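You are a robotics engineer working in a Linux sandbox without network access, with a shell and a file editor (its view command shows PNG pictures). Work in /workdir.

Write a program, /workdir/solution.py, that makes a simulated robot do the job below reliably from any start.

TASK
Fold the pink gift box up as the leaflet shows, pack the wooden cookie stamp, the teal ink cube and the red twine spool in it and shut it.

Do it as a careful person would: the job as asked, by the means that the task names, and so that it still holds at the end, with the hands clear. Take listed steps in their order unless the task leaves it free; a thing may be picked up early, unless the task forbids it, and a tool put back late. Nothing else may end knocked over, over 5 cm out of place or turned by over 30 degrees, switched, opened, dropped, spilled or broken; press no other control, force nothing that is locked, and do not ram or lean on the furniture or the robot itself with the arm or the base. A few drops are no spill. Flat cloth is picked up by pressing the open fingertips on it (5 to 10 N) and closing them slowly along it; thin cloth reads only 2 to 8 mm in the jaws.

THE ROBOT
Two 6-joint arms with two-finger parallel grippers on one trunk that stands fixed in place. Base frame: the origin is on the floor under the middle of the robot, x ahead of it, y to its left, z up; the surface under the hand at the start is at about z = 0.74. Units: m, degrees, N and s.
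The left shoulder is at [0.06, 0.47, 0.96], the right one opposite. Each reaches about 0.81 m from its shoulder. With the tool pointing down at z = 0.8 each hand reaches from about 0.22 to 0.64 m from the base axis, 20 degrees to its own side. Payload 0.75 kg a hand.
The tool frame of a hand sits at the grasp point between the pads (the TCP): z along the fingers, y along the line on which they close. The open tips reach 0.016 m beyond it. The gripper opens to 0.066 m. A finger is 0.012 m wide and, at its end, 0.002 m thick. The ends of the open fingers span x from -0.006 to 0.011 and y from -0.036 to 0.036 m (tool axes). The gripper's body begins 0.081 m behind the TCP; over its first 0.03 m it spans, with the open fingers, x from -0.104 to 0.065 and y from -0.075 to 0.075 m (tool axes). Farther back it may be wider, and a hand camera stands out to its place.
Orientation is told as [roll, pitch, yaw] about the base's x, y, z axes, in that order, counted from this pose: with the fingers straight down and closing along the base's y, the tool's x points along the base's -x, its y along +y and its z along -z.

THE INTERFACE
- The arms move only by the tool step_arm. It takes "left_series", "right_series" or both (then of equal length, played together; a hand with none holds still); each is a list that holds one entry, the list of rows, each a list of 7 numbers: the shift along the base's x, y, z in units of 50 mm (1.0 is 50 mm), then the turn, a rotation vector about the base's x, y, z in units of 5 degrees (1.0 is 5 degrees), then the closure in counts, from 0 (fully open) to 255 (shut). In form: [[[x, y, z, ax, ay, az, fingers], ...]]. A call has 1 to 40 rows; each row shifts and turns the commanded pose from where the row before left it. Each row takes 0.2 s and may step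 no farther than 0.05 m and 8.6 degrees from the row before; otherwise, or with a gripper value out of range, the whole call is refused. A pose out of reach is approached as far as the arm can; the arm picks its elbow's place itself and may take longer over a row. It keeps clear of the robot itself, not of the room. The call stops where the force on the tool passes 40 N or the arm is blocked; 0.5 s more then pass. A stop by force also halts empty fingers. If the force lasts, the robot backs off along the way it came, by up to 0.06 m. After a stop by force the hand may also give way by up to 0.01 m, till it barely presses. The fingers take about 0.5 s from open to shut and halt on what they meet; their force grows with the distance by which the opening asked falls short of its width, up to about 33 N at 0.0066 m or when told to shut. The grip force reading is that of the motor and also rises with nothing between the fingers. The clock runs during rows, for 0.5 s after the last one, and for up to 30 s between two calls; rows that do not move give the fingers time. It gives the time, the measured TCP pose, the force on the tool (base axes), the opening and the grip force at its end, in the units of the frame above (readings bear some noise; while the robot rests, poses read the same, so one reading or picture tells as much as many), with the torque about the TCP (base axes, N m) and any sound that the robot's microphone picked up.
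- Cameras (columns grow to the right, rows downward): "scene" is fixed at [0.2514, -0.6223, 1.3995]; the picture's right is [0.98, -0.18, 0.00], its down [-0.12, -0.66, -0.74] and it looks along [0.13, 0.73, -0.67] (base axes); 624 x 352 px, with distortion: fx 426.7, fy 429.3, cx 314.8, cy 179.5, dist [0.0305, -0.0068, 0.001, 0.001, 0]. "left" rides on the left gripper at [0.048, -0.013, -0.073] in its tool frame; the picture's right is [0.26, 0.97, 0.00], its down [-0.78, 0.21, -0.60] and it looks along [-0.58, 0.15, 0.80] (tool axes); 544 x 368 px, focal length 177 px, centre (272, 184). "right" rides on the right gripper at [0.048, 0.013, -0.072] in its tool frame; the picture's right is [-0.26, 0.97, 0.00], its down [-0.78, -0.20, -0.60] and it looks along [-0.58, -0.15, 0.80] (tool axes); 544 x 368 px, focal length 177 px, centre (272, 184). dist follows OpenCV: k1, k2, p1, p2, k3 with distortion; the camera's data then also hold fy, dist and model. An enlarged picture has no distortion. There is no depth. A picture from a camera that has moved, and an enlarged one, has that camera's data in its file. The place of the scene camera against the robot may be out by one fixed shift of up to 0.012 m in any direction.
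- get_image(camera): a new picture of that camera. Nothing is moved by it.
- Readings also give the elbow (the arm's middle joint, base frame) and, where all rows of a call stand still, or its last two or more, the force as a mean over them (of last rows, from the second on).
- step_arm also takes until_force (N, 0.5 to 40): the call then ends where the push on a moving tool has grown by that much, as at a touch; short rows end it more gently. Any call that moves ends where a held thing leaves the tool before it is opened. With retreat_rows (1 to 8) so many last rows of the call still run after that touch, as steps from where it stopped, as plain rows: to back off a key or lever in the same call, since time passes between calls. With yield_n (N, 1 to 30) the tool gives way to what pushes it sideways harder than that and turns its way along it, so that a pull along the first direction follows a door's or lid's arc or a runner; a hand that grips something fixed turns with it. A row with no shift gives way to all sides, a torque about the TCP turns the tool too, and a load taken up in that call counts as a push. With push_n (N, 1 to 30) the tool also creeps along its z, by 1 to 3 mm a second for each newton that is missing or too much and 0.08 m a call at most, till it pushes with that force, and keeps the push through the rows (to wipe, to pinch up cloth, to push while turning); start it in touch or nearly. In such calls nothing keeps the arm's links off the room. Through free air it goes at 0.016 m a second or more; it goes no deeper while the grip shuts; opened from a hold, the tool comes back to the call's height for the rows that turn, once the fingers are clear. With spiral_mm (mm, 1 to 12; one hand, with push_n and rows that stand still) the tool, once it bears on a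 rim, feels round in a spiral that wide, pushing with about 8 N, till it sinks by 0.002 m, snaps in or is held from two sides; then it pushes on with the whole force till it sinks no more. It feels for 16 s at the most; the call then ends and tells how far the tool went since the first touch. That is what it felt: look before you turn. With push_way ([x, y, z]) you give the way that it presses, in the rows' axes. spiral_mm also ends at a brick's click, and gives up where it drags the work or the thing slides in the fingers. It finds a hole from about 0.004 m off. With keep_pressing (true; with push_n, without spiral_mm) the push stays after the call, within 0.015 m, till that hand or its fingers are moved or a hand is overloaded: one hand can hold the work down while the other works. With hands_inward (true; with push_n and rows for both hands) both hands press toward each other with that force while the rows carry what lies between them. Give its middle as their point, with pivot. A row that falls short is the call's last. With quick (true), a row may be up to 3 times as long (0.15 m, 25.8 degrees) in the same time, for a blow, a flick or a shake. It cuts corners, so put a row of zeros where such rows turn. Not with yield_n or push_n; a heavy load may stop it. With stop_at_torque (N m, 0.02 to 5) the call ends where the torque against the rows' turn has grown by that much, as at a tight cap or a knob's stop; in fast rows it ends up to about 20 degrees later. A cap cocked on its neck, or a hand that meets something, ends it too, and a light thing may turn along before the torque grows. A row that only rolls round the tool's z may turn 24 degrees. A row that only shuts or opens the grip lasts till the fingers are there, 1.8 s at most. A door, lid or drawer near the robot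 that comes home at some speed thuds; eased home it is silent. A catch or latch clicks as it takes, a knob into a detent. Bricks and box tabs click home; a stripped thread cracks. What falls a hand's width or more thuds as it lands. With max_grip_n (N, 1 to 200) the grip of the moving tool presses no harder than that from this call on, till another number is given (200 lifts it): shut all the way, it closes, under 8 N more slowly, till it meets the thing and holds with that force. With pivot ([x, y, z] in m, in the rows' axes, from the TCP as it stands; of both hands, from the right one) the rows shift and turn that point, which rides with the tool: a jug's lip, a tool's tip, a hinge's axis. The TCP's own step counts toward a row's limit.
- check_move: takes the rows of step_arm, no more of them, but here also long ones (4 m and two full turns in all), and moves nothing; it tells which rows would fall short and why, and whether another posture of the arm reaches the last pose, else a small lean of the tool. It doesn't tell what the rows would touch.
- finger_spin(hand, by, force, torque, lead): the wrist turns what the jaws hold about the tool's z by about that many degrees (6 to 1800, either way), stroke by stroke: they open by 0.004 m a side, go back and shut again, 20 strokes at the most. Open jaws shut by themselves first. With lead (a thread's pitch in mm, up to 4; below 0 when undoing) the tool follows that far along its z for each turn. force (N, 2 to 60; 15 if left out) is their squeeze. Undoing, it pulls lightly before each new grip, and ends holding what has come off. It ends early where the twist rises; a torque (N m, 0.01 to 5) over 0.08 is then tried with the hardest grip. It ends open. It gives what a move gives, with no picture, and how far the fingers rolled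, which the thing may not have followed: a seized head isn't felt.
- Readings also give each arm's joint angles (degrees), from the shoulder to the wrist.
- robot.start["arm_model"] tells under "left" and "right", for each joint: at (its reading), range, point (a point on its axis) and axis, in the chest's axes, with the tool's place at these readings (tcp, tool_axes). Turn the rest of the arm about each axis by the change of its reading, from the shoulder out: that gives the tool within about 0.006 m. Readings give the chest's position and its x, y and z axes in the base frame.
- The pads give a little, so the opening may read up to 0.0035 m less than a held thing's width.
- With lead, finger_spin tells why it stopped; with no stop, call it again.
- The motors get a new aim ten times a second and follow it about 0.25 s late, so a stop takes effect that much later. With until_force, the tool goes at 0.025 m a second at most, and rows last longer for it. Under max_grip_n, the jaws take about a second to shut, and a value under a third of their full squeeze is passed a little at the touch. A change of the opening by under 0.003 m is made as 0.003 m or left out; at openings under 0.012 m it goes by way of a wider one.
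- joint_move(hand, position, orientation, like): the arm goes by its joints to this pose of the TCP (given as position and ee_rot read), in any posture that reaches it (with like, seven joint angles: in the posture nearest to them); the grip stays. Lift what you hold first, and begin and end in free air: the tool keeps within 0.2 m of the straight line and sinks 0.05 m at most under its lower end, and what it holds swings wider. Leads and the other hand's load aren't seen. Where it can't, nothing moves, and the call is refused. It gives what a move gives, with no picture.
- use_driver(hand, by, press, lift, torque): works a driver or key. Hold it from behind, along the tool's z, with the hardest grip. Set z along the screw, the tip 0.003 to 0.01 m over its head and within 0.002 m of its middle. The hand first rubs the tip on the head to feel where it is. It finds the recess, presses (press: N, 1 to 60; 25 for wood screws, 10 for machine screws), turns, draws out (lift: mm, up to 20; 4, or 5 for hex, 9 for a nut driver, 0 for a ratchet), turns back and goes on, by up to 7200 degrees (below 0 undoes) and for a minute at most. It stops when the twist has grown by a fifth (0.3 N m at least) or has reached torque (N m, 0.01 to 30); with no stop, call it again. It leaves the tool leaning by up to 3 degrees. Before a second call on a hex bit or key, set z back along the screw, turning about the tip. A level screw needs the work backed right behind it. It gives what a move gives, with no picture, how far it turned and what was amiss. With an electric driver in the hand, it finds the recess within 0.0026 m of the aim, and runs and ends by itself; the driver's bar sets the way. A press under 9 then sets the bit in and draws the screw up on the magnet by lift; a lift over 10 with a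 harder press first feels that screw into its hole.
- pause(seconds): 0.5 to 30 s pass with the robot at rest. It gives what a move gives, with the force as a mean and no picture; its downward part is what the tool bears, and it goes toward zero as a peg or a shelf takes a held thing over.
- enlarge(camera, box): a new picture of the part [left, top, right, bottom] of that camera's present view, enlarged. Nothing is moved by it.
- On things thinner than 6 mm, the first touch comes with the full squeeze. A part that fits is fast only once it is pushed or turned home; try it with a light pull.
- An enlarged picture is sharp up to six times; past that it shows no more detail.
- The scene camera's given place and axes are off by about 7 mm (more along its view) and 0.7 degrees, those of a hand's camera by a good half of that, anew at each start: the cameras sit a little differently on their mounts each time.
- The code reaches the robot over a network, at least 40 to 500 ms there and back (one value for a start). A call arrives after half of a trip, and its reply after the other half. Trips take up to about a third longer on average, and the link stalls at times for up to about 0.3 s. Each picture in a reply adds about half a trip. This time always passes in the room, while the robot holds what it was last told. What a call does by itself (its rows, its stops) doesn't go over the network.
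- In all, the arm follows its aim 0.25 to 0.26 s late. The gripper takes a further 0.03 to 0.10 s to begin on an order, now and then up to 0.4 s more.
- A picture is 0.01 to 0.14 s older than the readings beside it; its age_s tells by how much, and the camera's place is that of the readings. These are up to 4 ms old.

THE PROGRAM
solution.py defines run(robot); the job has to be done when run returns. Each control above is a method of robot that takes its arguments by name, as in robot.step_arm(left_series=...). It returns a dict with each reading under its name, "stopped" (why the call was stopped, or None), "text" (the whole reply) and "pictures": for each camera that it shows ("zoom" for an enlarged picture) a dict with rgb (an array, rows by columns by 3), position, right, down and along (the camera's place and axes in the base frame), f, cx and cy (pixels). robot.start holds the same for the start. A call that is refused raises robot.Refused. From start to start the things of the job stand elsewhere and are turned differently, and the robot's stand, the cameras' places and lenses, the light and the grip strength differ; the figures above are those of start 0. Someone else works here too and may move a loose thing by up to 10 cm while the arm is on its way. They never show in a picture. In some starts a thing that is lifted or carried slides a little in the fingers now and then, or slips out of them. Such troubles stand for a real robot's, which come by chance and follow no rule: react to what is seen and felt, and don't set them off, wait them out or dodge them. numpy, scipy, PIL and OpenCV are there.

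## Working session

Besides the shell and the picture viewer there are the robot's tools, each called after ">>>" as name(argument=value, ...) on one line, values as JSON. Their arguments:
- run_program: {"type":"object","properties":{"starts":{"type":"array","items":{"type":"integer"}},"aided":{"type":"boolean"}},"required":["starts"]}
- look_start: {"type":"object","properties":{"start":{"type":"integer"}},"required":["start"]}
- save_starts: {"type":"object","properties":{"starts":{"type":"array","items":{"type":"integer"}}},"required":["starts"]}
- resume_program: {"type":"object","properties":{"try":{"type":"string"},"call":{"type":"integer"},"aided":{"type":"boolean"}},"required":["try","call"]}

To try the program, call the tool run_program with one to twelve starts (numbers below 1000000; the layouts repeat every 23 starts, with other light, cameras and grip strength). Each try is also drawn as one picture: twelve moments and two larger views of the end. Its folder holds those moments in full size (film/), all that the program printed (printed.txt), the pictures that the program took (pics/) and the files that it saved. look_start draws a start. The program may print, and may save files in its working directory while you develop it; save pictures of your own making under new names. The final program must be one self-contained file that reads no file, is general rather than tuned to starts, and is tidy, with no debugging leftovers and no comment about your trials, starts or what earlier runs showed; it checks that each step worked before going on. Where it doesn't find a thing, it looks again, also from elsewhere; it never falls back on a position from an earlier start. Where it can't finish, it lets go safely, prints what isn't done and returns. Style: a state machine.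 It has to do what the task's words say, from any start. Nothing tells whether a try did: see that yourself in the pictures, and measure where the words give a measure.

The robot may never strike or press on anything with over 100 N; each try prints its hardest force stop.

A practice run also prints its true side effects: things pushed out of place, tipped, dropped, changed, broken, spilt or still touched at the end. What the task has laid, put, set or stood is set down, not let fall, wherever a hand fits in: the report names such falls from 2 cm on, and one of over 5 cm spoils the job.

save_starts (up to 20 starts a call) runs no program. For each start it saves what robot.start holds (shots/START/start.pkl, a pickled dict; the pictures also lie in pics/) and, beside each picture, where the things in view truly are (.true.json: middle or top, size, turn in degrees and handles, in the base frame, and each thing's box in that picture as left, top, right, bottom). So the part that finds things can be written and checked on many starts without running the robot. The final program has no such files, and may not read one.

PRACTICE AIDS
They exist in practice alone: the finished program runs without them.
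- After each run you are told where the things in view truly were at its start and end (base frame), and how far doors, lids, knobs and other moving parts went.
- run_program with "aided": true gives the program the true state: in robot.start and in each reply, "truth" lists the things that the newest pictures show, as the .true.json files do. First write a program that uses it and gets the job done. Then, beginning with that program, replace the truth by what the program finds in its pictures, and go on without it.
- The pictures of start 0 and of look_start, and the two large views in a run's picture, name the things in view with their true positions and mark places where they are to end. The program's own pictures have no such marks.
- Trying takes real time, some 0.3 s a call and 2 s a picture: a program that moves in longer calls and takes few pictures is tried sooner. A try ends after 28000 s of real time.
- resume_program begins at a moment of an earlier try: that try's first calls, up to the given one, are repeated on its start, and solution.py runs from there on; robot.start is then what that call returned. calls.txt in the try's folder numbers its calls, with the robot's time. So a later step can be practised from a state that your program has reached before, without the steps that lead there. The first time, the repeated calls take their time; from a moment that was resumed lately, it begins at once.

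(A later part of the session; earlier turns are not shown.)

```bash
cd /workdir; cat src/a_geometry.py src/b_arm.py src/c_blank.py
```

```text
import re
from collections import Counter
from contextlib import contextmanager
from itertools import product
from typing import NamedTuple

import cv2
import numpy as np
from scipy.ndimage import map_coordinates
from scipy.spatial.distance import cdist
from scipy.spatial.transform import Rotation

MM = 0.001
TABLE = 0.74
CARD = 0.003
SIDES = ("left", "right")
X, Y, Z = np.eye(3)
DOWN = np.diag([-1.0, 1.0, -1.0])          # tool axes with the fingers straight down
TIP = np.array([0.0025, 0.0, 0.016])       # middle of the fingertips in the tool frame
OPEN_GAP = 0.066
STAND = (0.15, 0.83)                       # front edge and top of the plate that the arms stand on
GUARD = 0.022                              # the arms refuse to come nearer to it


def unit(v):
    v = np.asarray(v, float)
    return v / np.linalg.norm(v)


def cross(a, b):
    a, b = np.asarray(a, float), np.asarray(b, float)
    return a[..., [1, 2, 0]] * b[..., [2, 0, 1]] - a[..., [2, 0, 1]] * b[..., [1, 2, 0]]


def rotation(v):
    """Matrix of a rotation vector."""
    x, y, z = v
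    angle = (x * x + y * y + z * z) ** 0.5
    if angle < 1e-12:
        return np.eye(3)
    k = np.array([[0, -z, y], [z, 0, -x], [-y, x, 0]]) / angle
    return np.eye(3) + np.sin(angle) * k + (1 - np.cos(angle)) * k @ k


def turn(axis, degrees):
    return rotation(np.asarray(axis, float) * np.radians(degrees))


def rotvec(matrix):
    return Rotation.from_matrix(matrix).as_rotvec()


def frame(position=(0, 0, 0), axes=None):
    t = np.eye(4)
    t[:3, 3] = position
    if axes is not None:
        t[:3, :3] = axes
    return t


def apply(t, points):
    return np.asarray(points, float) @ t[:3, :3].T + t[:3, 3]


def inverse(t):
    return frame(-t[:3, :3].T @ t[:3, 3], t[:3, :3].T)


def blend(a, b, share):
    step = rotvec(b[:3, :3] @ a[:3, :3].T)
    return frame(a[:3, 3] + share * (b[:3, 3] - a[:3, 3]), rotation(share * step) @ a[:3, :3])


def apart(a, b):
    """Distance (m) and angle (degrees) between two frames."""
    cosine = (np.trace(a[:3, :3].T @ b[:3, :3]) - 1) / 2
    return np.linalg.norm(a[:3, 3] - b[:3, 3]), np.degrees(np.arccos(np.clip(cosine, -1, 1)))


def tool_axes(along, closing):
    """Tool axes with the fingers pointing along one direction and closing near another."""
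    z = unit(along)
    y = unit(closing - np.dot(closing, z) * z)
    return np.column_stack([cross(y, z), y, z])


def discomfort(margins):
    """Cost of margins that are ample at 1 and used up at 0."""
    return float((np.maximum(1 - np.array(margins), 0) ** 2).sum())


class Chain:
    """Kinematics of one arm, up to the middle of its fingertips."""

    JOINTS = [0, 1, 3, 4, 5, 6]

    def __init__(self, start, side):
        model = start["arm_model"][side]
        chest = np.array(start["chest position"])
        self.rest = np.radians(model["at"])[self.JOINTS]
        self.limits = np.radians(model["range"])[self.JOINTS]
        self.points = np.array(model["point"])[self.JOINTS] + chest
        self.axes = np.array([unit(model["axis"][j]) for j in self.JOINTS])
        axes = Rotation.from_matrix(np.array(model["tool_axes"]).T).as_matrix()
        self.tip = frame(np.array(model["tcp"]) + chest, axes) @ frame(TIP)
        self.upright = self.links(np.zeros(6))

    def links(self, q):
        """Tip frame, and each joint's point and axis."""
        r, t = np.eye(3), np.zeros(3)
        points, axes = np.empty((6, 3)), np.empty((6, 3))
        for j in range(6):
            points[j], axes[j] = r @ self.points[j] + t, r @ self.axes[j]
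            r = r @ rotation(self.axes[j] * (q[j] - self.rest[j]))
            t = points[j] - r @ self.points[j]
        return frame(t, r) @ self.tip, points, axes

    def forward(self, q):
        return self.links(q)[0]

    def jacobian(self, q):
        pose, points, axes = self.links(q)
        return pose, np.vstack([cross(axes, pose[:3, 3] - points).T, axes.T])

    def droop(self, q):
        """How far the arm's own weight pulls each joint past its command."""
        pose, points, axes = self.links(q)
        weights = [(1, 0.79, 0.3 * points[1] + 0.7 * points[2]), (2, 0.32, (points[2] + points[3]) / 2),
                   (3, 0.41, (points[3] + points[4]) / 2), (4, 0.12, points[4]),
                   (5, 0.6, apply(pose, [-0.015, 0, -0.115]))]
        torque = sum(cross(at - points, -9.81 * mass * Z) * (np.arange(6) <= last)[:, None]
                     for last, mass, at in weights)
        return (torque * axes).sum(1) * np.radians([0, 0.145, 0.19, 0.8, 0.8, 0])

    def solve(self, goal, q):
        """Joint angles nearest to q for a tip frame, and what is still missing (m)."""
        weights = np.array([1, 1, 1, 0.3, 0.3, 0.3])
        for _ in range(40):
            pose, jac = self.jacobian(q)
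            miss = np.r_[goal[:3, 3] - pose[:3, 3], rotvec(goal[:3, :3] @ pose[:3, :3].T)] * weights
            if np.abs(miss).max() < 5e-6:
                break
            jac = jac * weights[:, None]
            step = np.linalg.solve(jac.T @ jac + 1e-5 * np.eye(6), jac.T @ miss)
            q = np.clip(q + step * min(1, 0.4 / np.abs(step).max()), *self.limits.T)
        return q, np.linalg.norm(miss)

    def postures(self, poses):
        """Joint angles along some tip frames, and how badly the arm likes them (0 at best, 1 and more at a limit)."""
        poses = np.array(poses)
        tip, points, axes = self.upright
        upper, fore = points[2] - points[1], points[4] - points[2]
        a, b = np.linalg.norm(upper), np.linalg.norm(fore)
        reach = (poses @ np.r_[apply(inverse(tip), points[4]), 1])[:, :3] - points[1]
        d = np.linalg.norm(reach, axis=1)
        swing, slope = np.arctan2(reach[:, 1], reach[:, 0]), np.arccos(reach[:, 2] / d)
        shoulder = slope - np.arccos(np.clip((a * a + d * d - b * b) / (2 * a * d), -1, 1))
        forearm = slope + np.arccos(np.clip((b * b + d * d - a * a) / (2 * b * d), -1, 1))
        shoulder -= np.arctan2(upper[0], upper[2])
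        wrist = Rotation.from_euler("ZY", np.c_[swing, forearm]).inv() * Rotation.from_matrix(
            poses[:, :3, :3] @ tip[:3, :3].T)
        q = np.c_[swing, shoulder, forearm - shoulder, wrist.as_euler("ZYZ")]
        options = []
        for flip in (0, 1):
            option = q * [1, 1, 1, 1, 1 - 2 * flip, 1] + flip * np.pi * np.array([0, 0, 0, 1, 0, 1])
            rolls = np.unwrap(option[:, [3, 5]], axis=0)
            option[:, [3, 5]] = rolls - 2 * np.pi * np.round((rolls.max(0) + rolls.min(0)) / (4 * np.pi))
            option *= axes.sum(1).round()
            slack = np.degrees(np.minimum(option - self.limits[:, 0], self.limits[:, 1] - option)).min()
            whirl = np.degrees(np.abs(np.diff(option[:, 3]))).max(initial=0)
            ease = [(0.6 - d.max()) / 0.09, (d.min() - 0.17) / 0.08, slack / 15, 1.4 - whirl / 50,
                    0.3 + np.degrees(np.abs(option[:, 4])).min() / 30]
            options.append((discomfort(ease) + 0.01 * np.abs(option[:, 3]).mean(), option))
        return min(options, key=lambda pair: pair[0])


class Arm:
    """One arm: its calibration, its commanded pose and the play of its joints."""

    FRICTION = np.radians([0.2, 0.58, 0.45, 0.15, 0.1, 0.22])
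    STIFFNESS = np.array([100, 390, 300, 60, 70, 20])

    def __init__(self, start, side):
        self.side = side
        self.chain = Chain(start, side)
        self.offset = np.zeros(6)              # true joint angles less the readings
        self.mount = np.zeros(6)               # shift and turn of the camera on its mount
        self.read(start)
        self.command = frame(self.chain.forward(self.q - self.chain.droop(self.q))[:3, 3], DOWN)
        self.sag = np.zeros(6)                 # lead of the command that the model misses
        self.sense = np.zeros(6)               # which way each joint last went
        self.aim = self.q + self.offset
        self.strain = np.zeros(6)
        self.push = np.zeros(3)
        self.grip = 0
        self.astray = True                     # the command is not known exactly, as after a stop

    def read(self, reply):
        angles = Rotation.from_euler("xyz", reply[self.side + "_ee_rot"], degrees=True)
        self.reading = frame(reply[self.side + "_position"], angles.as_matrix() @ DOWN) @ frame(TIP)
        coarse = np.radians(reply[self.side + "_joint angles"])[Chain.JOINTS]
        pose, jac = self.chain.jacobian(coarse)
        miss = self.reading[:3, 3] - pose[:3, 3]
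        self.q = coarse + jac[:3].T @ np.linalg.solve(jac[:3] @ jac[:3].T + 1e-4 * np.eye(3), miss)
        self.gap = reply[self.side + "_finger_gap"]
        self.force = np.array(reply[self.side + "_ft_force"])

    @property
    def rest_pose(self):
        return frame([0.3, 0.4 if self.side == "left" else -0.3, 0.98], DOWN)

    @property
    def pose(self):
        """Where the fingertips truly are."""
        return self.chain.forward(self.q + self.offset)

    @property
    def target(self):
        """Where the fingertips were last sent."""
        return self.chain.forward(self.aim)

    def lead(self, aim, grip, push):
        """Aim at these true joint angles, this closure and this force on the work; gives the TCP pose to command."""
        strain = self.chain.jacobian(aim)[1][:3].T @ push / self.STIFFNESS
        moved = aim + strain - self.aim - self.strain
        self.sense = np.clip(self.sense + moved / np.radians(0.06), -1, 1)
        self.aim, self.strain, self.grip, self.push = aim, strain, grip, push
        lead = self.sag + strain + self.sense * self.FRICTION - self.chain.droop(aim)
        return self.chain.forward(aim - self.offset + lead) @ frame(-TIP)

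    def row(self, aim, grip, push):
        """The step_arm row toward such an aim; what one row cannot hold is left for the next."""
        old, new = self.command @ frame(-TIP), self.lead(aim, grip, push)
        distance, angle = apart(old, new)
        new = blend(old, new, 1 / max(1, distance / 0.049, angle / 8.4))
        self.command = new @ frame(TIP)
        shift = (new[:3, 3] - old[:3, 3]) / 0.05
        spin = np.degrees(rotvec(new[:3, :3] @ old[:3, :3].T)) / 5
        return [float(v) for v in np.r_[shift, spin]] + [int(round(grip))]

    def learn_sag(self, share):
        """After a move through free air, take up what the joints still lack."""
        self.sag = np.clip(self.sag + share * (self.aim - self.offset - self.q), -0.015, 0.015)

    def restart(self, sunk):
        """After a stop the command is the pose of that moment, from which the arm has sunk by a share of its droop."""
        self.command = self.chain.forward(self.q - sunk * self.chain.droop(self.q))
        self.aim, self.astray = self.q + self.offset, True
        self.sense, self.strain, self.push = np.zeros(6), np.zeros(6), np.zeros(3)


def mirrored(half):
    return half + [(x, -y) for x, y in half[::-1] if y != 0]


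HALF_OUTLINE = [
    (-111.8, 0), (-113.1, 5), (-116.8, 8.6), (-121.7, 9.8), (-121.7, 90), (-119.5, 90), (-118.2, 120),
    (-104, 145), (-66.3, 145), (-61.5, 140.5), (-61, 93), (-59.5, 95), (-59.8, 157.5), (-56, 157.5),
    (-53.3, 224), (-42.5, 224), (-40, 226.6), (-22, 226.6), (-19.5, 224), (19.5, 224), (22, 226.6),
    (40, 226.6), (42.5, 224), (53.3, 224), (56, 157.5), (59.8, 157.5), (59.5, 95), (61, 93),
    (61.5, 140.5), (66.3, 145), (104, 145), (118.2, 120), (119.5, 92), (122, 90), (124.5, 84),
    (126.5, 93), (130, 100.8), (140.4, 113.6), (154.3, 125.3), (172.5, 137), (211, 137), (230, 84),
    (238, 84), (238, 78.7), (272, 78.7), (282, 77), (290, 71), (294, 63), (295, 55), (295, 0)]
OUTLINE = np.array(mirrored(HALF_OUTLINE)) * MM


def lying(x, y, yaw):
    """Frame of a thing that lies on the table."""
    return frame([x, y, TABLE], rotation([0, 0, yaw]))


def side_panels(side, s):
    """The panels on one side of the blank: parent, a point of the crease, outward heading, corners."""
    ear = [(61, 90), (61.5, 140.5), (66.3, 145), (104, 145), (118.2, 120), (119.5, 90)]
    wing = [(124.5, 82.5), (126.5, 93), (130, 100.8), (140.4, 113.6), (154.3, 125.3), (172.5, 137),
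            (211, 137), (230, 82.5)]
    panels = {
        "front ear": ("front", (-90, 90), [(-x, y) for x, y in ear]),
        "back ear": ("back", (90, 90), ear),
        "outer": ("base", (0, 93.3), [(-59.7, 93.3), (-59.7, 156.4), (59.7, 156.4), (59.7, 93.3)]),
        "top": (side + " outer", (0, 156.4), [(-56, 156.4), (-56, 163), (56, 163), (56, 156.4)]),
        "inner": (side + " top", (0, 163), [(-56, 163), (-53.3, 224), (53.3, 224), (56, 163)]),
        "wing": ("lid", (180, 82.5), wing)}
    return {f"{side} {name}": (parent, (x, s * y), 90 * s, [(u, s * v) for u, v in corners])
            for name, (parent, (x, y), corners) in panels.items()}


PANELS = {
    "base": (None, (0, 0), 0, mirrored([(-59, 93.3), (59, 93.3)])),
    "front": ("base", (-59, 0), 180, mirrored([(-121.7, 90), (-59, 90)])),
    "back": ("base", (59, 0), 0, mirrored([(59, 90), (122, 90)])),
    "lid": ("back", (122, 0), 0, mirrored([(122, 82.5), (237, 82.5)])),
    "tuck": ("lid", (237, 0), 0, mirrored([(237, 78.7)] + HALF_OUTLINE[-6:-1])),
    **side_panels("left", 1), **side_panels("right", -1)}


def borders(corners):
    """Outward normals and distances of a convex panel's edges."""
    corners = np.array(corners) * MM
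    normals = (np.roll(corners, -1, 0) - corners)[:, ::-1] * [1, -1]
    normals /= np.linalg.norm(normals, axis=1, keepdims=True)
    normals *= np.sign(((corners - corners.mean(0)) * normals).sum(1))[:, None]
    return normals, (corners * normals).sum(1)


BORDERS = {name: borders(panel[3]) for name, panel in PANELS.items()}


def family(name):
    """A panel and all that hang on it."""
    return [name] + [kin for child, panel in PANELS.items() if panel[0] == name for kin in family(child)]


class Carton:
    """The box as far as it is folded: its place on the table and the angle of every crease."""

    def __init__(self, place, angles=None):
        self.place = np.array(place, float)
        self.angles = {name: 0.0 for name in PANELS} | (angles or {})
        self.frames = {}
        self.coming = []                       # later shapes that the arms are to leave room for

    def bent(self, angles):
        return Carton(self.place, self.angles | angles)

    @property
    def base(self):
        return lying(*self.place)

    def moved(self, place):
        return Carton(place, self.angles)

    @property
    def shown(self):
        """The panels that are not tucked away."""
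        hidden = [f"{side} {name}" for side in SIDES for name in ("inner", "front ear", "back ear")
                  if self.angles[side + " top"] + self.angles[side + " inner"] > 165]
        if self.angles["lid"] > 80:
            hidden += ["left wing", "right wing", "tuck"]
        return [name for name in PANELS if name not in hidden]

    def crease(self, name):
        """Frame on a panel's crease, fixed to its parent: x outward, z to the inside of the fold."""
        parent, (x, y), heading, _ = PANELS[name]
        return self.panel(parent) @ frame([x * MM, y * MM, 0], turn(Z, heading))

    def flap(self, name):
        """The crease's frame, turned with the panel."""
        return self.crease(name) @ frame(axes=turn(Y, -self.angles[name]))

    def panel(self, name):
        """Frame that takes a panel's points from the middle plane of the flat blank to their place."""
        parent, (x, y), heading, _ = PANELS[name]
        if parent is None:
            return self.base @ frame([0, 0, CARD / 2])
        if name not in self.frames:
            self.frames[name] = self.flap(name) @ inverse(frame([x * MM, y * MM, 0], turn(Z, heading)))
        return self.frames[name]

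    def beside(self, name, points):
        """How far points lie beyond a panel's border, and how far to the inside of its middle plane."""
        local = apply(inverse(self.panel(name)), points)
        normals, distances = BORDERS[name]
        return (local[..., :2] @ normals.T - distances).max(-1), local[..., 2]


def rim_samples(step=0.004):
    """Points on the cut edges and creases of the flat blank: their panels, places, outward normals, and which are cut."""
    def between(a, b):
        count = int(np.linalg.norm(b - a) / step)
        return [np.r_[a + (k + 0.5) / count * (b - a), 0] for k in range(count)]

    flat, samples = Carton((0, 0, 0)), []
    for a, b in zip(OUTLINE, np.roll(OUTLINE, -1, 0)):
        for point in between(a, b):
            owner = np.argmin([flat.beside(name, point)[0] for name in PANELS])
            samples.append((owner, point, cross(Z, unit(np.r_[b - a, 0])), True))
    for owner, (name, (parent, spot, heading, corners)) in enumerate(PANELS.items()):
        if parent:
            outward = turn(Z, heading) @ X
            ends = sorted(np.array(corners) * MM, key=lambda corner: corner @ outward[:2])[:2]
            for point, s in product(between(*ends), (1, -1)):
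                point = point + (np.r_[spot, 0] * MM - point) @ outward * outward
                samples.append((owner, point, s * outward, False))
    return [np.array(column) for column in zip(*samples)]


RIM_PANELS, RIM_POINTS, RIM_NORMALS, RIM_CUT = rim_samples()
```

```bash
cd /workdir; cat src/d_vision.py; ls dev; cat dev/dj.py dev/stub.py dev/build.sh
```

```text
class View:
    """A picture with its camera; a hand's view keeps the arm's reading for later correction."""

    def __init__(self, picture, arm=None):
        self.rgb = picture["rgb"].astype(np.float32)
        self.focal = np.array([picture["f"], picture.get("fy", picture["f"])])
        self.centre = np.array([picture["cx"], picture["cy"]]) - 0.5
        self.dist = picture.get("dist", np.zeros(5))
        axes = np.column_stack([picture["right"], picture["down"], picture["along"]])
        self.pose = frame(picture["position"], Rotation.from_matrix(axes).as_matrix())
        self.arm = arm
        if arm:
            self.q = arm.q.copy()
            self.seat = inverse(arm.chain.forward(self.q)) @ self.pose
            self.pose = self.corrected(arm.offset, arm.mount)
        self.white = self.table_colour()
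        self.colour = cv2.GaussianBlur(self.rgb, (0, 0), 0.6) / self.white
        red, green, blue = self.colour.transpose(2, 0, 1)
        pink = (red + 0.8 * blue - 1.8 * green - 0.045 * np.maximum(1 - red, 0)) / (red + green + blue + 0.1) / 0.115
        glare = (self.rgb[..., 0] > 249) & (self.rgb[..., 1] < 243)
        self.pink = np.clip(np.where(glare, np.maximum(pink, (blue - 1.02 * green) / 0.075), pink), -0.15, 1)
        dark = cv2.morphologyEx((self.colour.max(-1) < 0.36).astype(np.uint8), cv2.MORPH_OPEN, np.ones((5, 5)))
        self.blind = cv2.dilate(cv2.morphologyEx(dark, cv2.MORPH_CLOSE, np.ones((11, 11))), np.ones((7, 7)))
        self.evidence = np.where(self.blind, 0, self.pink - 0.45)

    def table_colour(self):
        pixels = self.rgb[::4, ::4].reshape(-1, 3) + 1
        red, green, blue = pixels.T
        pale = (green > 90) & (red < 1.18 * green) & (red > 0.95 * green) & (blue > 0.76 * green) & (red < 252)
        return np.median(pixels[pale], 0) if pale.sum() > 200 else np.array([195, 184, 166], np.float32)

    def corrected(self, offset, mount):
        seat = frame(self.seat[:3, 3] + mount[:3], rotation(mount[3:]) @ self.seat[:3, :3])
        return self.arm.chain.forward(self.q + offset) @ seat

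    def riding(self, tip):
        """The camera's frame when its hand's fingertips are elsewhere."""
        return tip @ inverse(self.arm.chain.forward(self.q + self.arm.offset)) @ self.pose

    def project(self, points, pose=None):
        """Pixels of points in the base frame."""
        pose = self.pose if pose is None else pose
        local = (points - pose[:3, 3]) @ pose[:3, :3]
        flat = local[..., :2] / np.maximum(local[..., 2:], 1e-3)
        r2 = np.minimum((flat ** 2).sum(-1, keepdims=True), 2.0)
        return self.centre + self.focal * flat * (1 + self.dist[0] * r2 + self.dist[1] * r2 ** 2)

    def sample(self, image, pixels, outside=0.0):
        return map_coordinates(image, [pixels[..., 1], pixels[..., 0]], np.float32, order=1, cval=outside)

    def shows(self, pixels):
        return self.sample(self.blind, pixels, 1) < 0.5


def units(vectors):
    return vectors / (np.linalg.norm(vectors, axis=-1, keepdims=True) + 1e-12)


def dots(a, b):
    return (a * b).sum(-1)


def first_hits(carton, eye, points):
    """How far beyond each point the line of sight through it first meets the box."""
    shares = np.full(len(points), np.inf)
    for name, (normals, distances) in BORDERS.items():
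        back = inverse(carton.panel(name))
        start, way = apply(back, eye), (points - eye) @ back[:3, :3].T
        share = -start[2] / (way[:, 2] + 1e-12)
        inside = ((start[:2] + share[:, None] * way[:, :2]) @ normals.T - distances).max(1) < 0
        shares = np.where(inside & (share > 0), np.minimum(share, shares), shares)
    return (shares - 1) * np.linalg.norm(points - eye, axis=1)


class Rims:
    """The borders at which a view should show the box's pink ending: against the room, or at the pale cut edge."""

    def __init__(self, view, carton, pose=None, names=PANELS, anywhere=False):
        self.view, pose = view, view.pose if pose is None else pose
        eye, chosen = pose[:3, 3], np.isin(RIM_PANELS, [list(PANELS).index(name) for name in names])
        self.panels, self.local, cut = RIM_PANELS[chosen], RIM_POINTS[chosen], RIM_CUT[chosen]
        axes = np.array([carton.panel(name)[:3, :3] for name in PANELS])[self.panels]
        points, normals, faces = self.points(carton), dots(axes, RIM_NORMALS[chosen, None]), axes[..., 2]
        sight, tangents = units(eye - points), cross(faces, normals)
        across = units(cross(sight, tangents))
        across *= np.sign(dots(across, normals))[:, None]
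        shift = np.where(cut[:, None], np.sign(dots(faces, sight))[:, None] * faces, across) * CARD / 2
        points = points + shift
        depth = (points - eye) @ pose[:3, 2]
        pixel = depth[:, None] / view.focal[0]
        strip = cut * (dots(normals, sight) > 0) * np.abs(dots(faces, across)) * CARD
        rays = np.concatenate([points, points - 2 * pixel * across, points + (2.5 * pixel + strip[:, None]) * across])
        here, inside, outside = first_hits(carton, eye, rays).reshape(3, -1)
        pixels = view.project(points, pose)
        along = view.project(points + 1e-4 * tangents, pose) - pixels
        out = units(along[:, ::-1] * [1, -1])
        out *= np.sign(dots(view.project(points + 1e-4 * across, pose) - pixels, out))[:, None]
        good = (depth > 0.03) & (here > -0.004) & np.isfinite(inside) & (anywhere | view.shows(pixels))
        good &= (np.isinf(outside) | (strip > 1.3 * pixel[:, 0])) & (cut | (np.abs(dots(faces, sight)) > 0.1))
        self.local = self.local + dots(axes.transpose(0, 2, 1), shift[:, None])
        self.pixels, self.out, self.across = pixels, out, across
        self.keep(good)

    def keep(self, chosen):
        for name in ("panels", "local", "pixels", "out", "across"):
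            setattr(self, name, getattr(self, name)[chosen])

    def points(self, carton):
        frames = np.array([carton.panel(name) for name in PANELS])[self.panels]
        return dots(frames[:, :3, :3], self.local[:, None]) + frames[:, :3, 3]

    def drops(self, reach):
        """Pixel offsets across the borders, and how much the pink falls off at each."""
        steps = np.arange(-reach - 2.5, reach + 2.6, 0.5)
        line = self.pixels[:, None] + self.out[:, None] * steps[:, None]
        pink = self.view.sample(self.view.pink, line)
        return steps[3:-3], (pink[:, :-6] - pink[:, 6:]) * self.view.shows(line[:, 3:-3])

    def support(self, reach=1.5):
        """For each point, from 0 to 1, how well the picture bears it out."""
        steps, drops = self.drops(reach)
        return np.clip(drops[:, np.abs(steps) <= reach].max(1) / 0.4, 0, 1)

    def snap(self, reach):
        """Move the pixels to the borders that the picture shows nearby, and drop those without one."""
        steps, drops = self.drops(reach)
        rows = np.arange(len(drops))[:, None]
        best = 2 + (np.minimum(drops, 0.6) * np.exp(-(steps / (2 * reach)) ** 2))[:, 2:-2].argmax(1)
        near = np.clip(best[:, None] + np.arange(-4, 5), 0, len(steps) - 1)
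        peak = drops[rows, near].max(1)
        weights = np.maximum(drops[rows, near] - 0.4 * peak[:, None], 1e-6)
        self.pixels = self.pixels + self.out * (dots(weights, steps[near]) / weights.sum(1))[:, None]
        self.keep(peak > 0.25)
        return self

    def misses(self, carton, pose):
        return dots(self.view.project(self.points(carton), pose) - self.pixels, self.out)


def robust_fit(residuals, start, spread, scale, rounds=6, prior=None):
    """Gauss-Newton with outlier weights and a prior of the given spread."""
    x = np.array(start, float)
    prior = x.copy() if prior is None else prior
    for _ in range(rounds):
        miss = residuals(x)
        jac = np.column_stack([(residuals(x + 1e-5 * e) - miss) / 1e-5 for e in np.eye(len(x))])
        weight = 1 / (1 + (miss / scale) ** 2) / scale ** 2
        normal = jac.T @ (jac * weight[:, None]) + np.diag(1 / spread ** 2)
        x -= np.linalg.solve(normal, jac.T @ (weight * miss) + (x - prior) / spread ** 2)
    return x


def drifted(pose, drift):
    return frame(pose[:3, 3] + drift[:3], rotation(drift[3:]) @ pose[:3, :3])


def lock_on(view, carton):
    """The borders of the flat blank in one view, found by letting its camera drift toward them."""
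    drift = np.zeros(6)
    carton = sweep([view], sweep([view], carton, PANELS, 0.06, 12, 0.012), PANELS, 0.015, 4.5, 0.005)
    for reach in (14, 7, 3):
        rims = Rims(view, carton, drifted(view.pose, drift)).snap(reach)
        if len(rims.pixels) < 25:
            return None
        drift = robust_fit(lambda x: rims.misses(carton, drifted(view.pose, x)), drift,
                           np.r_[[0.004] * 3, [0.03] * 3], max(0.5, reach / 4), 4, np.zeros(6))
    return rims if np.median(np.abs(rims.misses(carton, drifted(view.pose, drift)))) < 0.5 else None


def calibrate(arms, found, place):
    """Fit joint offsets, camera mounts and the blank's place to its borders in many views; gives place and misfit."""
    slot = {arm: 3 + 13 * k for k, arm in enumerate(arms)}
    x = np.concatenate([place] + [np.r_[arm.offset, arm.mount, 0] for arm in arms])
    prior = np.r_[place, np.zeros(13 * len(arms))]
    per_arm = np.r_[np.radians([0.5, 0.5, 0.5, 2, 2, 2]), [0.004] * 3, np.radians([0.4] * 3), 0.5]
    spread = np.concatenate([[0.05, 0.05, 0.2]] + [per_arm] * len(arms))

    def misses(x):
        blank, own = Carton(x[:3]), {arm: x[first:] for arm, first in slot.items()}
        return np.concatenate([rims.misses(blank, rims.view.corrected(*own[rims.view.arm][:12].reshape(2, 6)))
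                               + own[rims.view.arm][12] for rims in found])

    for scale in (8, 2, 0.8):
        x = robust_fit(misses, x, spread, scale, 3, prior)
    for arm, first in slot.items():
        offset, arm.mount = x[first:first + 12].reshape(2, 6)
        arm.aim, arm.offset = arm.aim + offset - arm.offset, offset
    return x[:3], np.median(np.abs(misses(x)))


def sweep(views, carton, names, span, spin, step):
    """The place, within a span (m) and a spin (degrees), at which the pink in some views suits the box best."""
    shifts, yaws = np.arange(-span, span + 1e-6, step), np.arange(-spin, spin + 1e-6, 300 * step)
    grid = np.array(list(product(shifts, shifts, [0])))
    scores = np.zeros((len(yaws), len(grid)))
    for view in views:
        rims = Rims(view, carton, names=names, anywhere=True)
        rims.keep(slice(None, None, 3))
        points = rims.points(carton) - carton.base[:3, 3]
        for k, yaw in enumerate(yaws):
            for s in (1, -1):
                probes = (points - s * 0.7 * step * rims.across) @ turn(Z, yaw).T + carton.base[:3, 3]
                scores[k] += s * view.sample(view.evidence, view.project(probes + grid[:, None])).sum(1)
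    k, best = np.unravel_index(scores.argmax(), scores.shape)
    return Carton(carton.place + [*grid[best, :2], np.radians(yaws[k])], carton.angles)


def silhouette(view, carton):
    mask = np.zeros(view.pink.shape, np.uint8)
    for name, panel in PANELS.items():
        corners = apply(carton.panel(name), np.c_[panel[3], np.zeros(len(panel[3]))] * MM)
        if ((corners - view.pose[:3, 3]) @ view.pose[:3, 2]).min() > 0.01:
            cv2.fillConvexPoly(mask, np.round(view.project(corners) * 4).astype(np.int32), 1, shift=2)
    return mask


def scan(views, carton, name, angles):
    """The box with one crease at that of some angles which the views bear out best, by its borders and its area."""
    def score(angle):
        bent = carton.bent({name: angle})
        return sum((Rims(view, bent, names=carton.shown).support(2) - 0.45).sum()
                   + (silhouette(view, bent) * view.evidence).sum() / 40 for view in views)

    expected = carton.angles[name]
    return carton.bent({name: max(angles, key=lambda angle: score(angle) - abs(angle - expected) / 15)})


def refine(views, carton, names, reaches):
    """Fit the place and the angles of the named panels to their borders; each camera may be a little off."""
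    free = [name for name in names if name != "base"]
    prior = np.r_[carton.place, [carton.angles[name] for name in free], np.zeros(3 * len(views))]
    spread = np.r_[0.004, 0.004, 0.03, [PLAY.get(name.split()[-1], 1.5) for name in free], [0.0002] * 3 * len(views)]

    def state(x):
        poses = [frame(drift) @ view.pose for view, drift in zip(views, x[3 + len(free):].reshape(-1, 3))]
        return Carton(x[:3], carton.angles | dict(zip(free, x[3:]))), poses

    def misses(x):
        box, poses = state(x)
        return np.concatenate([rims.misses(box, pose) for rims, pose in zip(found, poses)])

    x = prior
    for reach in reaches:
        box, poses = state(x)
        found = [Rims(view, box, pose, names).snap(reach) for view, pose in zip(views, poses)]
        x = robust_fit(misses, x, spread, max(0.7, reach / 3), 3, prior)
    return state(x)[0]


PLAY = {"outer": 1.0, "top": 0.3, "inner": 0.3, "lid": 1.5, "back": 3, "front": 2.5, "wing": 4, "tuck": 1.0}


def agreement(views, carton, names, reach=2):
    """The share of the named panels' borders that the views bear out, and how many points they could show."""
    support = np.concatenate([Rims(view, carton, names=names).support(reach) for view in views])
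    return support.sum() / max(len(support), 1), len(support)


def unexplained(views, carton):
    """The share of the pink around the box that its silhouette does not cover."""
    inside = outside = 1
    for view in views:
        pink, mask = (view.evidence > 0.15).astype(np.uint8), silhouette(view, carton)
        patches = cv2.connectedComponents(cv2.erode(pink, np.ones((3, 3))))[1]
        joined = np.isin(patches, patches[mask > 0]) & (patches > 0)
        inside, outside = inside + joined.sum(), outside + (joined > cv2.dilate(mask, np.ones((7, 7)))).sum()
    return outside / inside


def track(views, carton, doubts):
    """Find the box again: first its place, by the panels that are sure, then each doubtful crease within its range.
    Gives how well the views bear it out, and the box."""
    unsure = [kin for name in doubts for kin in family(name)]
    sure, found = [name for name in carton.shown if name not in unsure], []
    for search, enough in ((None, 0.7), ((0.13, 45, 0.013), 0.3), ((0.21, 180, 0.015), 0)):
        box = sweep(views, carton, sure, *search) if search else carton
        fits = [refine(views, sweep(views, box, sure, 0.016, 6, 0.004), sure, (8, 5, 3)), refine(views, box, sure, (4, 3))]
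        box = max(fits, key=lambda fit: agreement(views, fit, sure, 1)[0] - unexplained(views, fit))
        for name in list(doubts) * min(len(doubts), 2):
            box = scan(views, box, name, np.arange(doubts[name][0], doubts[name][1] + 1, 5))
        box = refine(views, box, box.shown, (5, 3, 2))
        found.append((agreement(views, box, box.shown)[0] - 2 * unexplained(views, box), box))
        if max(share for share, _ in found) > enough:
            break
    return max(found, key=lambda pair: pair[0])


def vagueness(lens, pose, carton, names):
    """How poorly a camera at this pose would tell the box's place and the angles of the named creases."""
    rims = Rims(lens, carton, pose, carton.shown)
    changes = [carton.moved(carton.place + step) for step in np.diag([MM, MM, 0.008])]
    changes += [carton.bent({name: carton.angles[name] + 2}) for name in names]
    jac = np.column_stack([rims.misses(change, pose) for change in changes])
    return np.trace(np.linalg.inv(jac.T @ jac + 0.1 * np.eye(len(changes))))
__pycache__
ang.py
at.py
bench.py
build.sh
calls.py
centres.pkl
contact.py
dj.py
dry.py
dv.py
errs.py
geo.py
hist.py
itemeval.py
lab.py
lag.py
layouts.pkl
moves.py
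ot.py
oteval.py
parts.py
relay.py
rolls.py
rollx.py
rowchk.py
seq.sh
show.py
stations.py
stub.py
sub.py
tabplot.py
tabs.py
tip.py
trays.pkl
vis0.py
vt.py
wingchk.py
"""Job with logging: compares vision with the truth (if aided), snapshots each state for resuming."""
import sys; sys.path.insert(0,'/workdir/dev')
import dv
from dv import *
from vt import diff
def short(c,names=None): return ' '.join('%s=%.0f'%(ABBR[n],c.angles[n]) for n in (names or ABBR) if names or abs(c.angles[n])>1.5)+' |%.0f %.0f %.0f'%tuple(c.place*[1e3,1e3,57.3])
_track=dv.track; TR=[]
def track(views,carton,doubts):
    r=_track(views,carton,doubts); TR.append(r[0]); return r
dv.track=track
_agree=dv.agreement; AG=[]
def agreement(views,carton,names,reach=2):
    r=_agree(views,carton,names,reach)
    if reach==3: AG.append('%.2f/%d'%r)
    return r
dv.agreement=agreement
_cal=dv.calibrate
def calibrate(arms,found,place):
    r=_cal(arms,found,place); print('  calib',len(found),'misfit %.2f'%r[1],[np.degrees(a.offset).round(1).tolist() for a in arms]); return r
dv.calibrate=calibrate
def clock(R): return next((l[2]['t'] for l in R.log[::-1] if 't' in l[2]),0)
class DevJob(Job):
    G=None; use_truth=False; until=None
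    def setup(s): s.obs=[]; s.snaps={}; s.last={}; s.t0=time.time()
    def step(s,state):
        R=s.body.robot; s.body.robot=None
        s.snaps[R.n]=pickle.dumps(({k:v for k,v in vars(s).items() if k not in('obs','snaps','use_truth','until','lenses')},state.__name__,R.T,[(a.side,i) for i,a in enumerate(s.lenses)]))
        s.body.robot=R; s.head='[%d %ds] %s'%(R.n,clock(R),state.__name__)
        if state.__name__ in(s.until if isinstance(s.until,tuple) else (s.until,)): print(s.head,'STOP'); return None
        if state.__name__ not in('next_item',): print(s.head)
        nxt=Job.step(s,state)
        if state.__name__=='calibrate' and 'box' in R.T and nxt==s.find_items:
            s.G=gauge_of(R,s.carton.place); print('  gauge',(apply(s.G,[.35,.2,0])-[.35,.2,0])[:2]*1e3)
        if state.__name__=='calibrate': pickle.dump({a.side:{k:v for k,v in vars(l).items() if k!='arm'} for a,l in s.lenses.items()},open('lenses.pkl','wb')); s.lens_file=os.path.abspath('lenses.pkl')
        return nxt
    def recover(s,trouble):
        if not isinstance(trouble,Trouble): import traceback; print(''.join(traceback.format_exception(trouble)[-3:]))
        Job.recover(s,trouble)
    def observe(s,changes=None,place=None,arm=None):
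        R=s.body.robot; before=s.carton; n0=R.n; del TR[:]
        try: Job.observe(s,changes,place,arm)
        finally:
            c=s.carton; t=None; seen={}
            for l in R.log[len(R.log)-(R.n-n0):]:
                if l[0]=='get_image': seen.update({SHORT(x['name']):x for x in l[2].get('truth',[])})
            if s.G is not None and seen:
                R.seen=seen; t=truth(R,s.G); t=Carton(t.place+[0,0,2*np.pi*round((c.place[2]-t.place[2])/2/np.pi)],{n:t.angles[n] if tname(n) in seen else c.angles[n] for n in PANELS if n!='base'})
            ref=t or c; names=[n for n in ABBR if abs(ref.angles[n]-s.last.get(n,0))>2.5 or n in(changes or{}) and changes[n][1:]]
            s.last.update({n:ref.angles[n] for n in names})
            print('    ',short(ref,names) if names else short(ref,['back']),'tilt%d'%seen['box']['tilt'] if seen.get('box',{}).get('tilt') else '','~',' '.join('%.2f'%x for x in TR),('err '+diff(c,t,seen,3)) if t else '',*(['chk']+AG if AG else [])); del AG[:]
            s.obs.append(dict(n0=n0,n=R.n,before=(before.place,before.angles),changes=changes,place=place,truth=t and (t.place,t.angles),seen=set(seen)))
            if t and s.use_truth: s.carton=t
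        return s.carton.angles
    def spot(s,view,item,centre,span,least=.55):
        sc,P=spot_item(view,item,np.array([*centre[:2],TABLE+ITEM_HEIGHT+.002]),span); t=s.body.robot.seen.get(SHORT(item.name))
        e='' if not t or s.G is None else 'err %.0f %.0f yaw %.0f'%(*(P[:2,3]-apply(s.G,t['centre'])[:2])*1e3,(np.degrees(np.arctan2(P[1,0],P[0,0]))-t['yaw']+45)%90-45)+' tilt%d'%t['tilt']
        print('    ',item.name.split()[-1],'%.2f'%sc,(P[:2,3]*1e3).round(),e)
        return Job.spot(s,view,item,centre,span,least)
class Tee:
    "everything goes to trace.txt, only anomalies to the run's output"
    def __init__(s): s.out=sys.stdout; s.f=open('trace.txt','w'); s.buf=''; s.n=0
    def write(s,t):
        s.f.write(t); s.f.flush(); s.buf+=t
        while '\n' in s.buf:
            l,s.buf=s.buf.split('\n',1)
            if re.search(r'^[a-z_ ]+: |Not done|The box is|force on the tool|blocked|end, real|Error',l):
                s.n+=1
                if s.n<8 or 'end, real' in l or 'Not done' in l: s.out.write(l[:110]+'\n')
    def flush(s): s.out.flush()
def play(robot,resume=None,use_truth=False,until=None,state=None,prepare=None,quiet=False):
    R=Logged(robot)
    if quiet and real(robot): sys.stdout=Tee()
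    if resume:
        d=rundir(resume[0]); V,name,T,_=pickle.loads(pickle.load(open(d+'/snaps.pkl','rb'))[resume[1]])
        J=DevJob.__new__(DevJob); vars(J).update(V); J.body.robot=R; R.n=resume[1]; R.T={**T,**R.T}; J.lenses={}
        for side,v in pickle.load(open(J.lens_file,'rb')).items():
            l=View.__new__(View); vars(l).update(v); l.arm=J.body.arms[side]; J.lenses[l.arm]=l
        last=J.last; J.setup(); J.last=last; first=getattr(J,state or name)
    else: J=DevJob(R); J.setup(); first=None
    J.use_truth,J.until=use_truth,until
    if prepare: prepare(J)
    try: J.run(first)
    finally:
        print('[%d %ds] end, real %ds'%(R.n,clock(R),time.time()-J.t0))
        if real(robot): R.save(); pickle.dump(J.snaps,open('snaps.pkl','wb')); pickle.dump(J.obs,open('obs.pkl','wb'))
    return J
import sys; sys.path.insert(0,'/workdir/dev')
from dj import *
def run(robot): play(robot,quiet=True)
#!/bin/bash
cd /workdir; python3 - <<'P'
import glob,re
s='\n\n'.join(open(f).read().strip('\n')+'\n' for f in sorted(glob.glob('src/[a-x]_*.py')))
open('solution.py','w').write(s)
P
python3 -m py_compile solution.py && wc -l solution.py
```

View /workdir/start0/pics/000_scene.png

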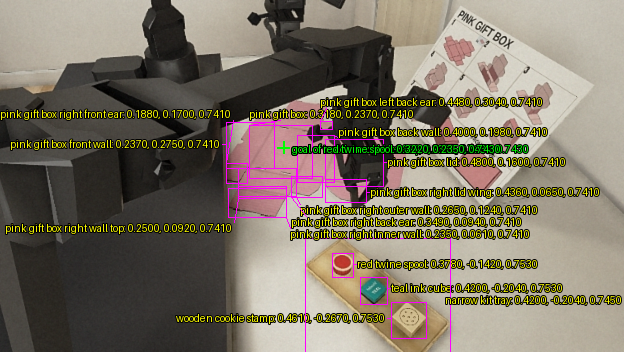

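```bash
cd /workdir; cat dev/dv.py | head -120; ls runs/086_start29 runs/086_start29/film; ls runs/086_start29/pics | wc -l; cat dev/hist.py dev/ang.py
```

```text
"""Development harness: loads the source parts, logs calls."""
import glob, pickle, sys, os, time
for _f in sorted(glob.glob('/workdir/src/[a-x]_*.py')): exec(compile(open(_f).read(),_f,'exec'))
from lab import montage
np.set_printoptions(precision=2,suppress=True,linewidth=200)
SHORT=lambda n:n.replace('pink gift box ','').replace('pink gift box','box').replace('left ','L').replace('right ','R').replace(' wall','').replace(' ','_')
class Logged:
    def __init__(s,robot): s.r=robot; s.start=robot.start; s.Refused=robot.Refused; s.log=[('start',{},robot.start)]; s.T={}; s.n=0; s.note(robot.start)
    def note(s,r):
        s.seen={SHORT(t['name']):t for t in r.get('truth',[])}; s.T.update(s.seen)
    def __getattr__(s,name):
        def f(**kw):
            r=getattr(s.r,name)(**kw); s.log.append((name,kw,r)); s.n+=1; s.note(r)
            if r.get('stopped'): print('  [%d]'%s.n,r['stopped'].split(';')[0].replace('stopped in ','')[:90])
            if 'out of reach' in r.get('text',''): print('  [%d] REACH'%s.n,r['text'].split('out of reach')[1].split('(')[1].split('\n')[0][:80])
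            for k in r:
                if k=='heard' and type(s.r).__name__!='Fake': print('  [%d] SOUND'%s.n,k,r[k])
            return r
        return f
    def angles(s): return ' '.join('%s=%.1f'%(n,t['now']) for n,t in s.seen.items() if 'now' in t and abs(t['now'])>.25)+(' | box %s yaw %.0f tilt %s'%(s.seen['box']['centre'],s.seen['box']['yaw']+90,s.seen['box']['tilt']) if 'box' in s.seen else '')
    def save(s): pickle.dump(s.log,open('log.pkl','wb'))
def zoom_at(B,sc,P,size):
    v=View(sc); (u,w_),d=v.project(np.array(P,float)); w=size*v.focal[0]/d/2; h=w*352/624
    u=np.clip(u,w,624-w); w_=np.clip(w_,h,352-h)
    return B.call('enlarge',camera='scene',box=[float(x) for x in(u-w,w_-h,u+w,w_+h)])['pictures']['zoom']
def pics(run,sel=None):
    log=load_log(run)
    return [p['rgb'] for l in log[1:] for k,p in l[2].get('pictures',{}).items() if sel is None or k in sel]
def lastrun(): return sorted(glob.glob('/workdir/runs/*'))[-1]
os.makedirs('/workdir/ckpt',exist_ok=True)
def checkpoint(name,R,B,**extra):
    pickle.dump((B.arms,extra,R.n,R.T),open('/workdir/ckpt/%s.pkl'%name,'wb')); print('CKPT',name,os.path.basename(os.getcwd()),R.n)
def tray_block(t): return (lying(*t['centre'][:2],np.radians(t['yaw'])),np.array([.05,.125,.024]))
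def restore(name,robot):
    R=Logged(robot); arms,extra,R.n,T=pickle.load(open('/workdir/ckpt/%s.pkl'%name,'rb')); R.T={**T,**R.T}
    B=Body.__new__(Body); B.clicks=0; B.robot=R; B.arms=arms; B.left,B.right=arms['left'],arms['right']
    for a in arms.values():
        a.chain.upright=a.chain.links(np.zeros(6))
        if not hasattr(a,'astray'): a.astray=True
        if not hasattr(a,'strain'): a.strain=np.zeros(6); a.push=np.zeros(3)
    B.blocks=[tray_block(R.T['narrow_kit_tray'])] if 'narrow_kit_tray' in R.T else []
    return R,B,extra
def hand(box,p,az,tilt,roll=0):
    """tip at p (mm, box frame, z from table); body leans toward azimuth az by tilt; roll 0: closing line in the lean plane."""
    return box@frame(np.array(p,float)*MM,turn(Z,az)@turn(Y,tilt)@turn(Z,roll-90)@DOWN)
def finger(T,gap,which=1):
    """pose such that the finger at tool y=which*gap/2 has its inner tip edge at T."""
    return T@frame([0,-which*gap/2,0])
def rel(box,arm): return apply(inverse(box),arm.pose[:3,3])*1e3
def cal_quick(R,B):
    b=R.T['box']; place=np.array([*b['centre'][:2],np.radians(b['yaw']+90)]); box=lying(*place); views=[]
    B.move(B.left,[frame([.33,.35,.95],DOWN)],.2)
    for arm,sg in((B.right,-1),(B.left,1)):
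        E=[]
        for (x,y,z,yaw,tx,ty) in [(0,60,180,-45,0,0),(0,90,130,-90,10,0),(30,100,110,-20,-30,0),(60,120,150,-120,-20,10),(-10,60,100,30,-20,0),(50,150,90,-70,-45,0),(0,80,120,10,0,-25),(80,60,140,-60,-15,25)]:
            if sg<0: y+=20; tx-=12
            T=box@frame(np.array([x,sg*y,z])*MM,turn(X,sg*tx)@turn(Y,ty)@turn(Z,sg*yaw)@DOWN)
            try: B.move(arm,[T],.15)
            except Trouble as e: continue
            B.call('pause',seconds=.5); views.append(B.look(arm.side)); E.append((arm.pose-arm.target)[:3,3])
        arm.command[:3,3]+=np.mean(E,0); print('err',np.mean(E,0)*1e3,np.std(E,0)*1e3)
        B.move(arm,[frame([.35,sg*.3,.95],DOWN)],.2)
    place,med,used=calibrate([B.left,B.right],views,place); print(place*[1e3,1e3,57.3],med,len(used))
    return place
def true_box(R,place0,b0):
    b=R.T['box']; 
    if 'Lfront_ear' in R.seen and 0: pass
    return lying(place0[0]+b['centre'][0]-b0['centre'][0],place0[1]+b['centre'][1]-b0['centre'][1],place0[2]+np.radians(b['yaw']-b0['yaw']))
CENTRES={'front':(-90.3,0),'back':(90.6,0),'lid':(179.3,0),'tuck':(265.5,0),'base':(0,0)}
for _s,_k in(('left',1),('right',-1)):
    for _n,_c in {'front ear':(-89.1,116.2),'back ear':(89.1,116.2),'outer':(0,124.9),'top':(0,159.8),'inner':(0,194.1),'wing':(180,106)}.items(): CENTRES[_s+' '+_n]=(_c[0],_k*_c[1])
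def tname(n): return {'tuck':'tuck_flap','base':'box'}.get(n) or n.replace('left ','L').replace('right ','R').replace('wing','lid_wing').replace('top','wall_top').replace(' ','_')
def truth(R,gauge=None):
    ang={n:R.T[tname(n)]['now'] for n in PANELS if n!='base' and tname(n) in R.T}
    b=R.seen.get('box',R.T['box']); c=Carton([0,0,0],ang); names=[n for n in PANELS if tname(n) in R.seen and all(p is None or tname(p) in R.seen for p in chain_of(n))]
    if len(names)<3: x=np.r_[b['centre'][:2],np.radians(b['yaw']+90)]
    else:
        A=np.array([apply(c.panel(n),np.r_[CENTRES[n],0]*MM)[:2] for n in names]); W=np.array([R.seen[tname(n)]['centre'][:2] for n in names])
        a,w=A-A.mean(0),W-W.mean(0); yaw=np.arctan2((a[:,0]*w[:,1]-a[:,1]*w[:,0]).sum(),(a*w).sum())
        x=np.r_[W.mean(0)-rotation([0,0,yaw])[:2,:2]@A.mean(0),yaw]
    if gauge is not None:
        x=np.r_[apply(gauge,[x[0],x[1],0])[:2],x[2]+np.arctan2(gauge[1,0],gauge[0,0])]
    return Carton(x,ang)
def chain_of(n):
    p=PANELS[n][0]
    return [] if p in(None,'base') else [p]+chain_of(p)
def gauge_of(R,place): return lying(*place)@inverse(truth(R).base)
def brief(R):
    c=truth(R); b=R.seen.get('box',{})
    return ' '.join('%s=%.0f'%(n,t['now']) for n,t in R.seen.items() if 'now' in t and abs(t['now'])>1.5)+' |%.0f %.0f %.1f'%tuple(c.place*[1e3,1e3,57.3])+(' tilt%d'%b['tilt'] if b.get('tilt') else '')
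ABBR={'front':'F','back':'B','lid':'lid','tuck':'tuck'}
for _s in('left','right'):
    for _n,_a in{'front ear':'fe','back ear':'be','outer':'o','top':'t','inner':'i','wing':'w'}.items(): ABBR[_s+' '+_n]=_s[0].upper()+_a
class Eye:
    """see(tag): pictures from some cameras, prints the merged truth, gives the true carton"""
    def __init__(s,R,B,G): s.R,s.B,s.G=R,B,G; s.last={}
    def __call__(s,tag='',cams=('scene',),full=False):
        seen={}
        for c in cams: s.B.look(c); seen.update(s.R.seen)
        ex=getattr(s,'expect',None)
        if ex:
            for n,a in ex.angles.items():
                if n!='base' and tname(n) not in seen and tname(n) in s.R.T: s.R.T[tname(n)]=dict(s.R.T[tname(n)],now=a)
        s.expect=None; s.R.seen=seen; c=truth(s.R,s.G); b=seen.get('box',{}); out=[]
        for n,a in c.angles.items():
            if n in ABBR and tname(n) in seen and (full and abs(a)>1.5 or abs(a-s.last.get(n,0))>1.5): out.append('%s=%.0f'%(ABBR[n],a)); s.last[n]=a
        print('[%d]'%s.R.n,tag,' '.join(out),'|%.0f %.0f %.1f'%tuple(c.place*[1e3,1e3,57.3]),'tilt%d'%b['tilt'] if b.get('tilt') else '')
        return c
ALL=('scene','left','right')
import copy
_body_call=Body.call
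def _snap_call(self,name,**kw):
    r=_body_call(self,name,**kw); R=self.robot
    if isinstance(R,Logged): R.__dict__.setdefault('states',{})[R.n]=pickle.dumps((self.arms,R.T))
    return r
Body.call=_snap_call
def _save(s):
    for k in range(0,len(s.log),150): pickle.dump(s.log[k:k+150],open('log%02d.pkl'%(k//150),'wb'))
    pickle.dump((s.__dict__.get('states',{}),s.__dict__.get('E',{})),open('states.pkl','wb'))
Logged.save=_save
runs/086_start29:
calls.txt
film
film.png
lenses.pkl
log00.pkl
log01.pkl
log02.pkl
log03.pkl
log04.pkl
log05.pkl
obs.pkl
pics
printed.txt
snaps.pkl
solution.py
states.pkl
trace.txt

runs/086_start29/film:
00_0s.png
01_48s.png
02_93s.png
03_154s.png
04_264s.png
05_371s.png
06_576s.png
07_752s.png
08_935s.png
09_1167s.png
10_1372s.png
11_1670s.png
194
"""hist.py run first last names...: true angles and both hands' forces per call"""
import sys; sys.path.insert(0,'/workdir/dev')
from dv import *
d=rundir(sys.argv[1]); log=load_log(d); S,_=pickle.load(open(d+'/states.pkl','rb')); n0=min(S)-1
INV={v:k for k,v in ABBR.items()}
for n in range(int(sys.argv[2]),int(sys.argv[3])+1):
    name,kw,r=log[n-n0]; T={SHORT(t['name']):t for t in r.get('truth',[])}
    if name=='get_image' or name=='pause' and kw['seconds']<1: continue
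    b=T.get('box'); side=[k[0].upper()+str(len(kw[k][0])) for k in kw if k.endswith('series')]
    print(n,*(side or [name[:5]]),' '.join('%s=%.0f'%(a,T[tname(INV[a])]['now']) for a in sys.argv[4:] if tname(INV[a]) in T),
      '|%.0f %.0f %.0f t%d'%(*np.multiply(b['centre'][:2],1e3),b['yaw']+90,b['tilt']) if b else '',*['%s%s g%.0f'%(s[0].upper(),np.round(r[s+'_ft_force']).astype(int),r[s+'_finger_gap']*1e3) for s in SIDES if s+'_ft_force' in r])
"""ang.py names(comma) runs...: min..max>end of true angles per state"""
import sys; sys.path.insert(0,'/workdir/dev')
from dv import *
INV={v:k for k,v in ABBR.items()}
names=sys.argv[1].split(','); only=sys.argv[2].split(',')
for run in sys.argv[3:]:
    d=rundir(run); log=load_log(d); S,_=pickle.load(open(d+'/states.pkl','rb')); n0=min(S)-1
    heads=[(int(m[1]),m[2]) for m in re.finditer(r'^\[(\d+) \d+s\] (\w+)',open(d+'/trace.txt').read(),re.M)]; out=[]
    for (a,st),(b,_) in zip(heads,heads[1:]):
        if not any(st.startswith(o) for o in only): continue
        row=[]
        for nm in names:
            v=[t['now'] for n in range(a+1,b+1) for t in log[n-n0][2].get('truth',[]) if SHORT(t['name'])==tname(INV[nm])]
            if v: row.append('%.0f..%.0f>%.0f'%(min(v),max(v),v[-1]))
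        if row: out.append(st[:7]+' '+' '.join(row))
    print(run,'; '.join(out))
```

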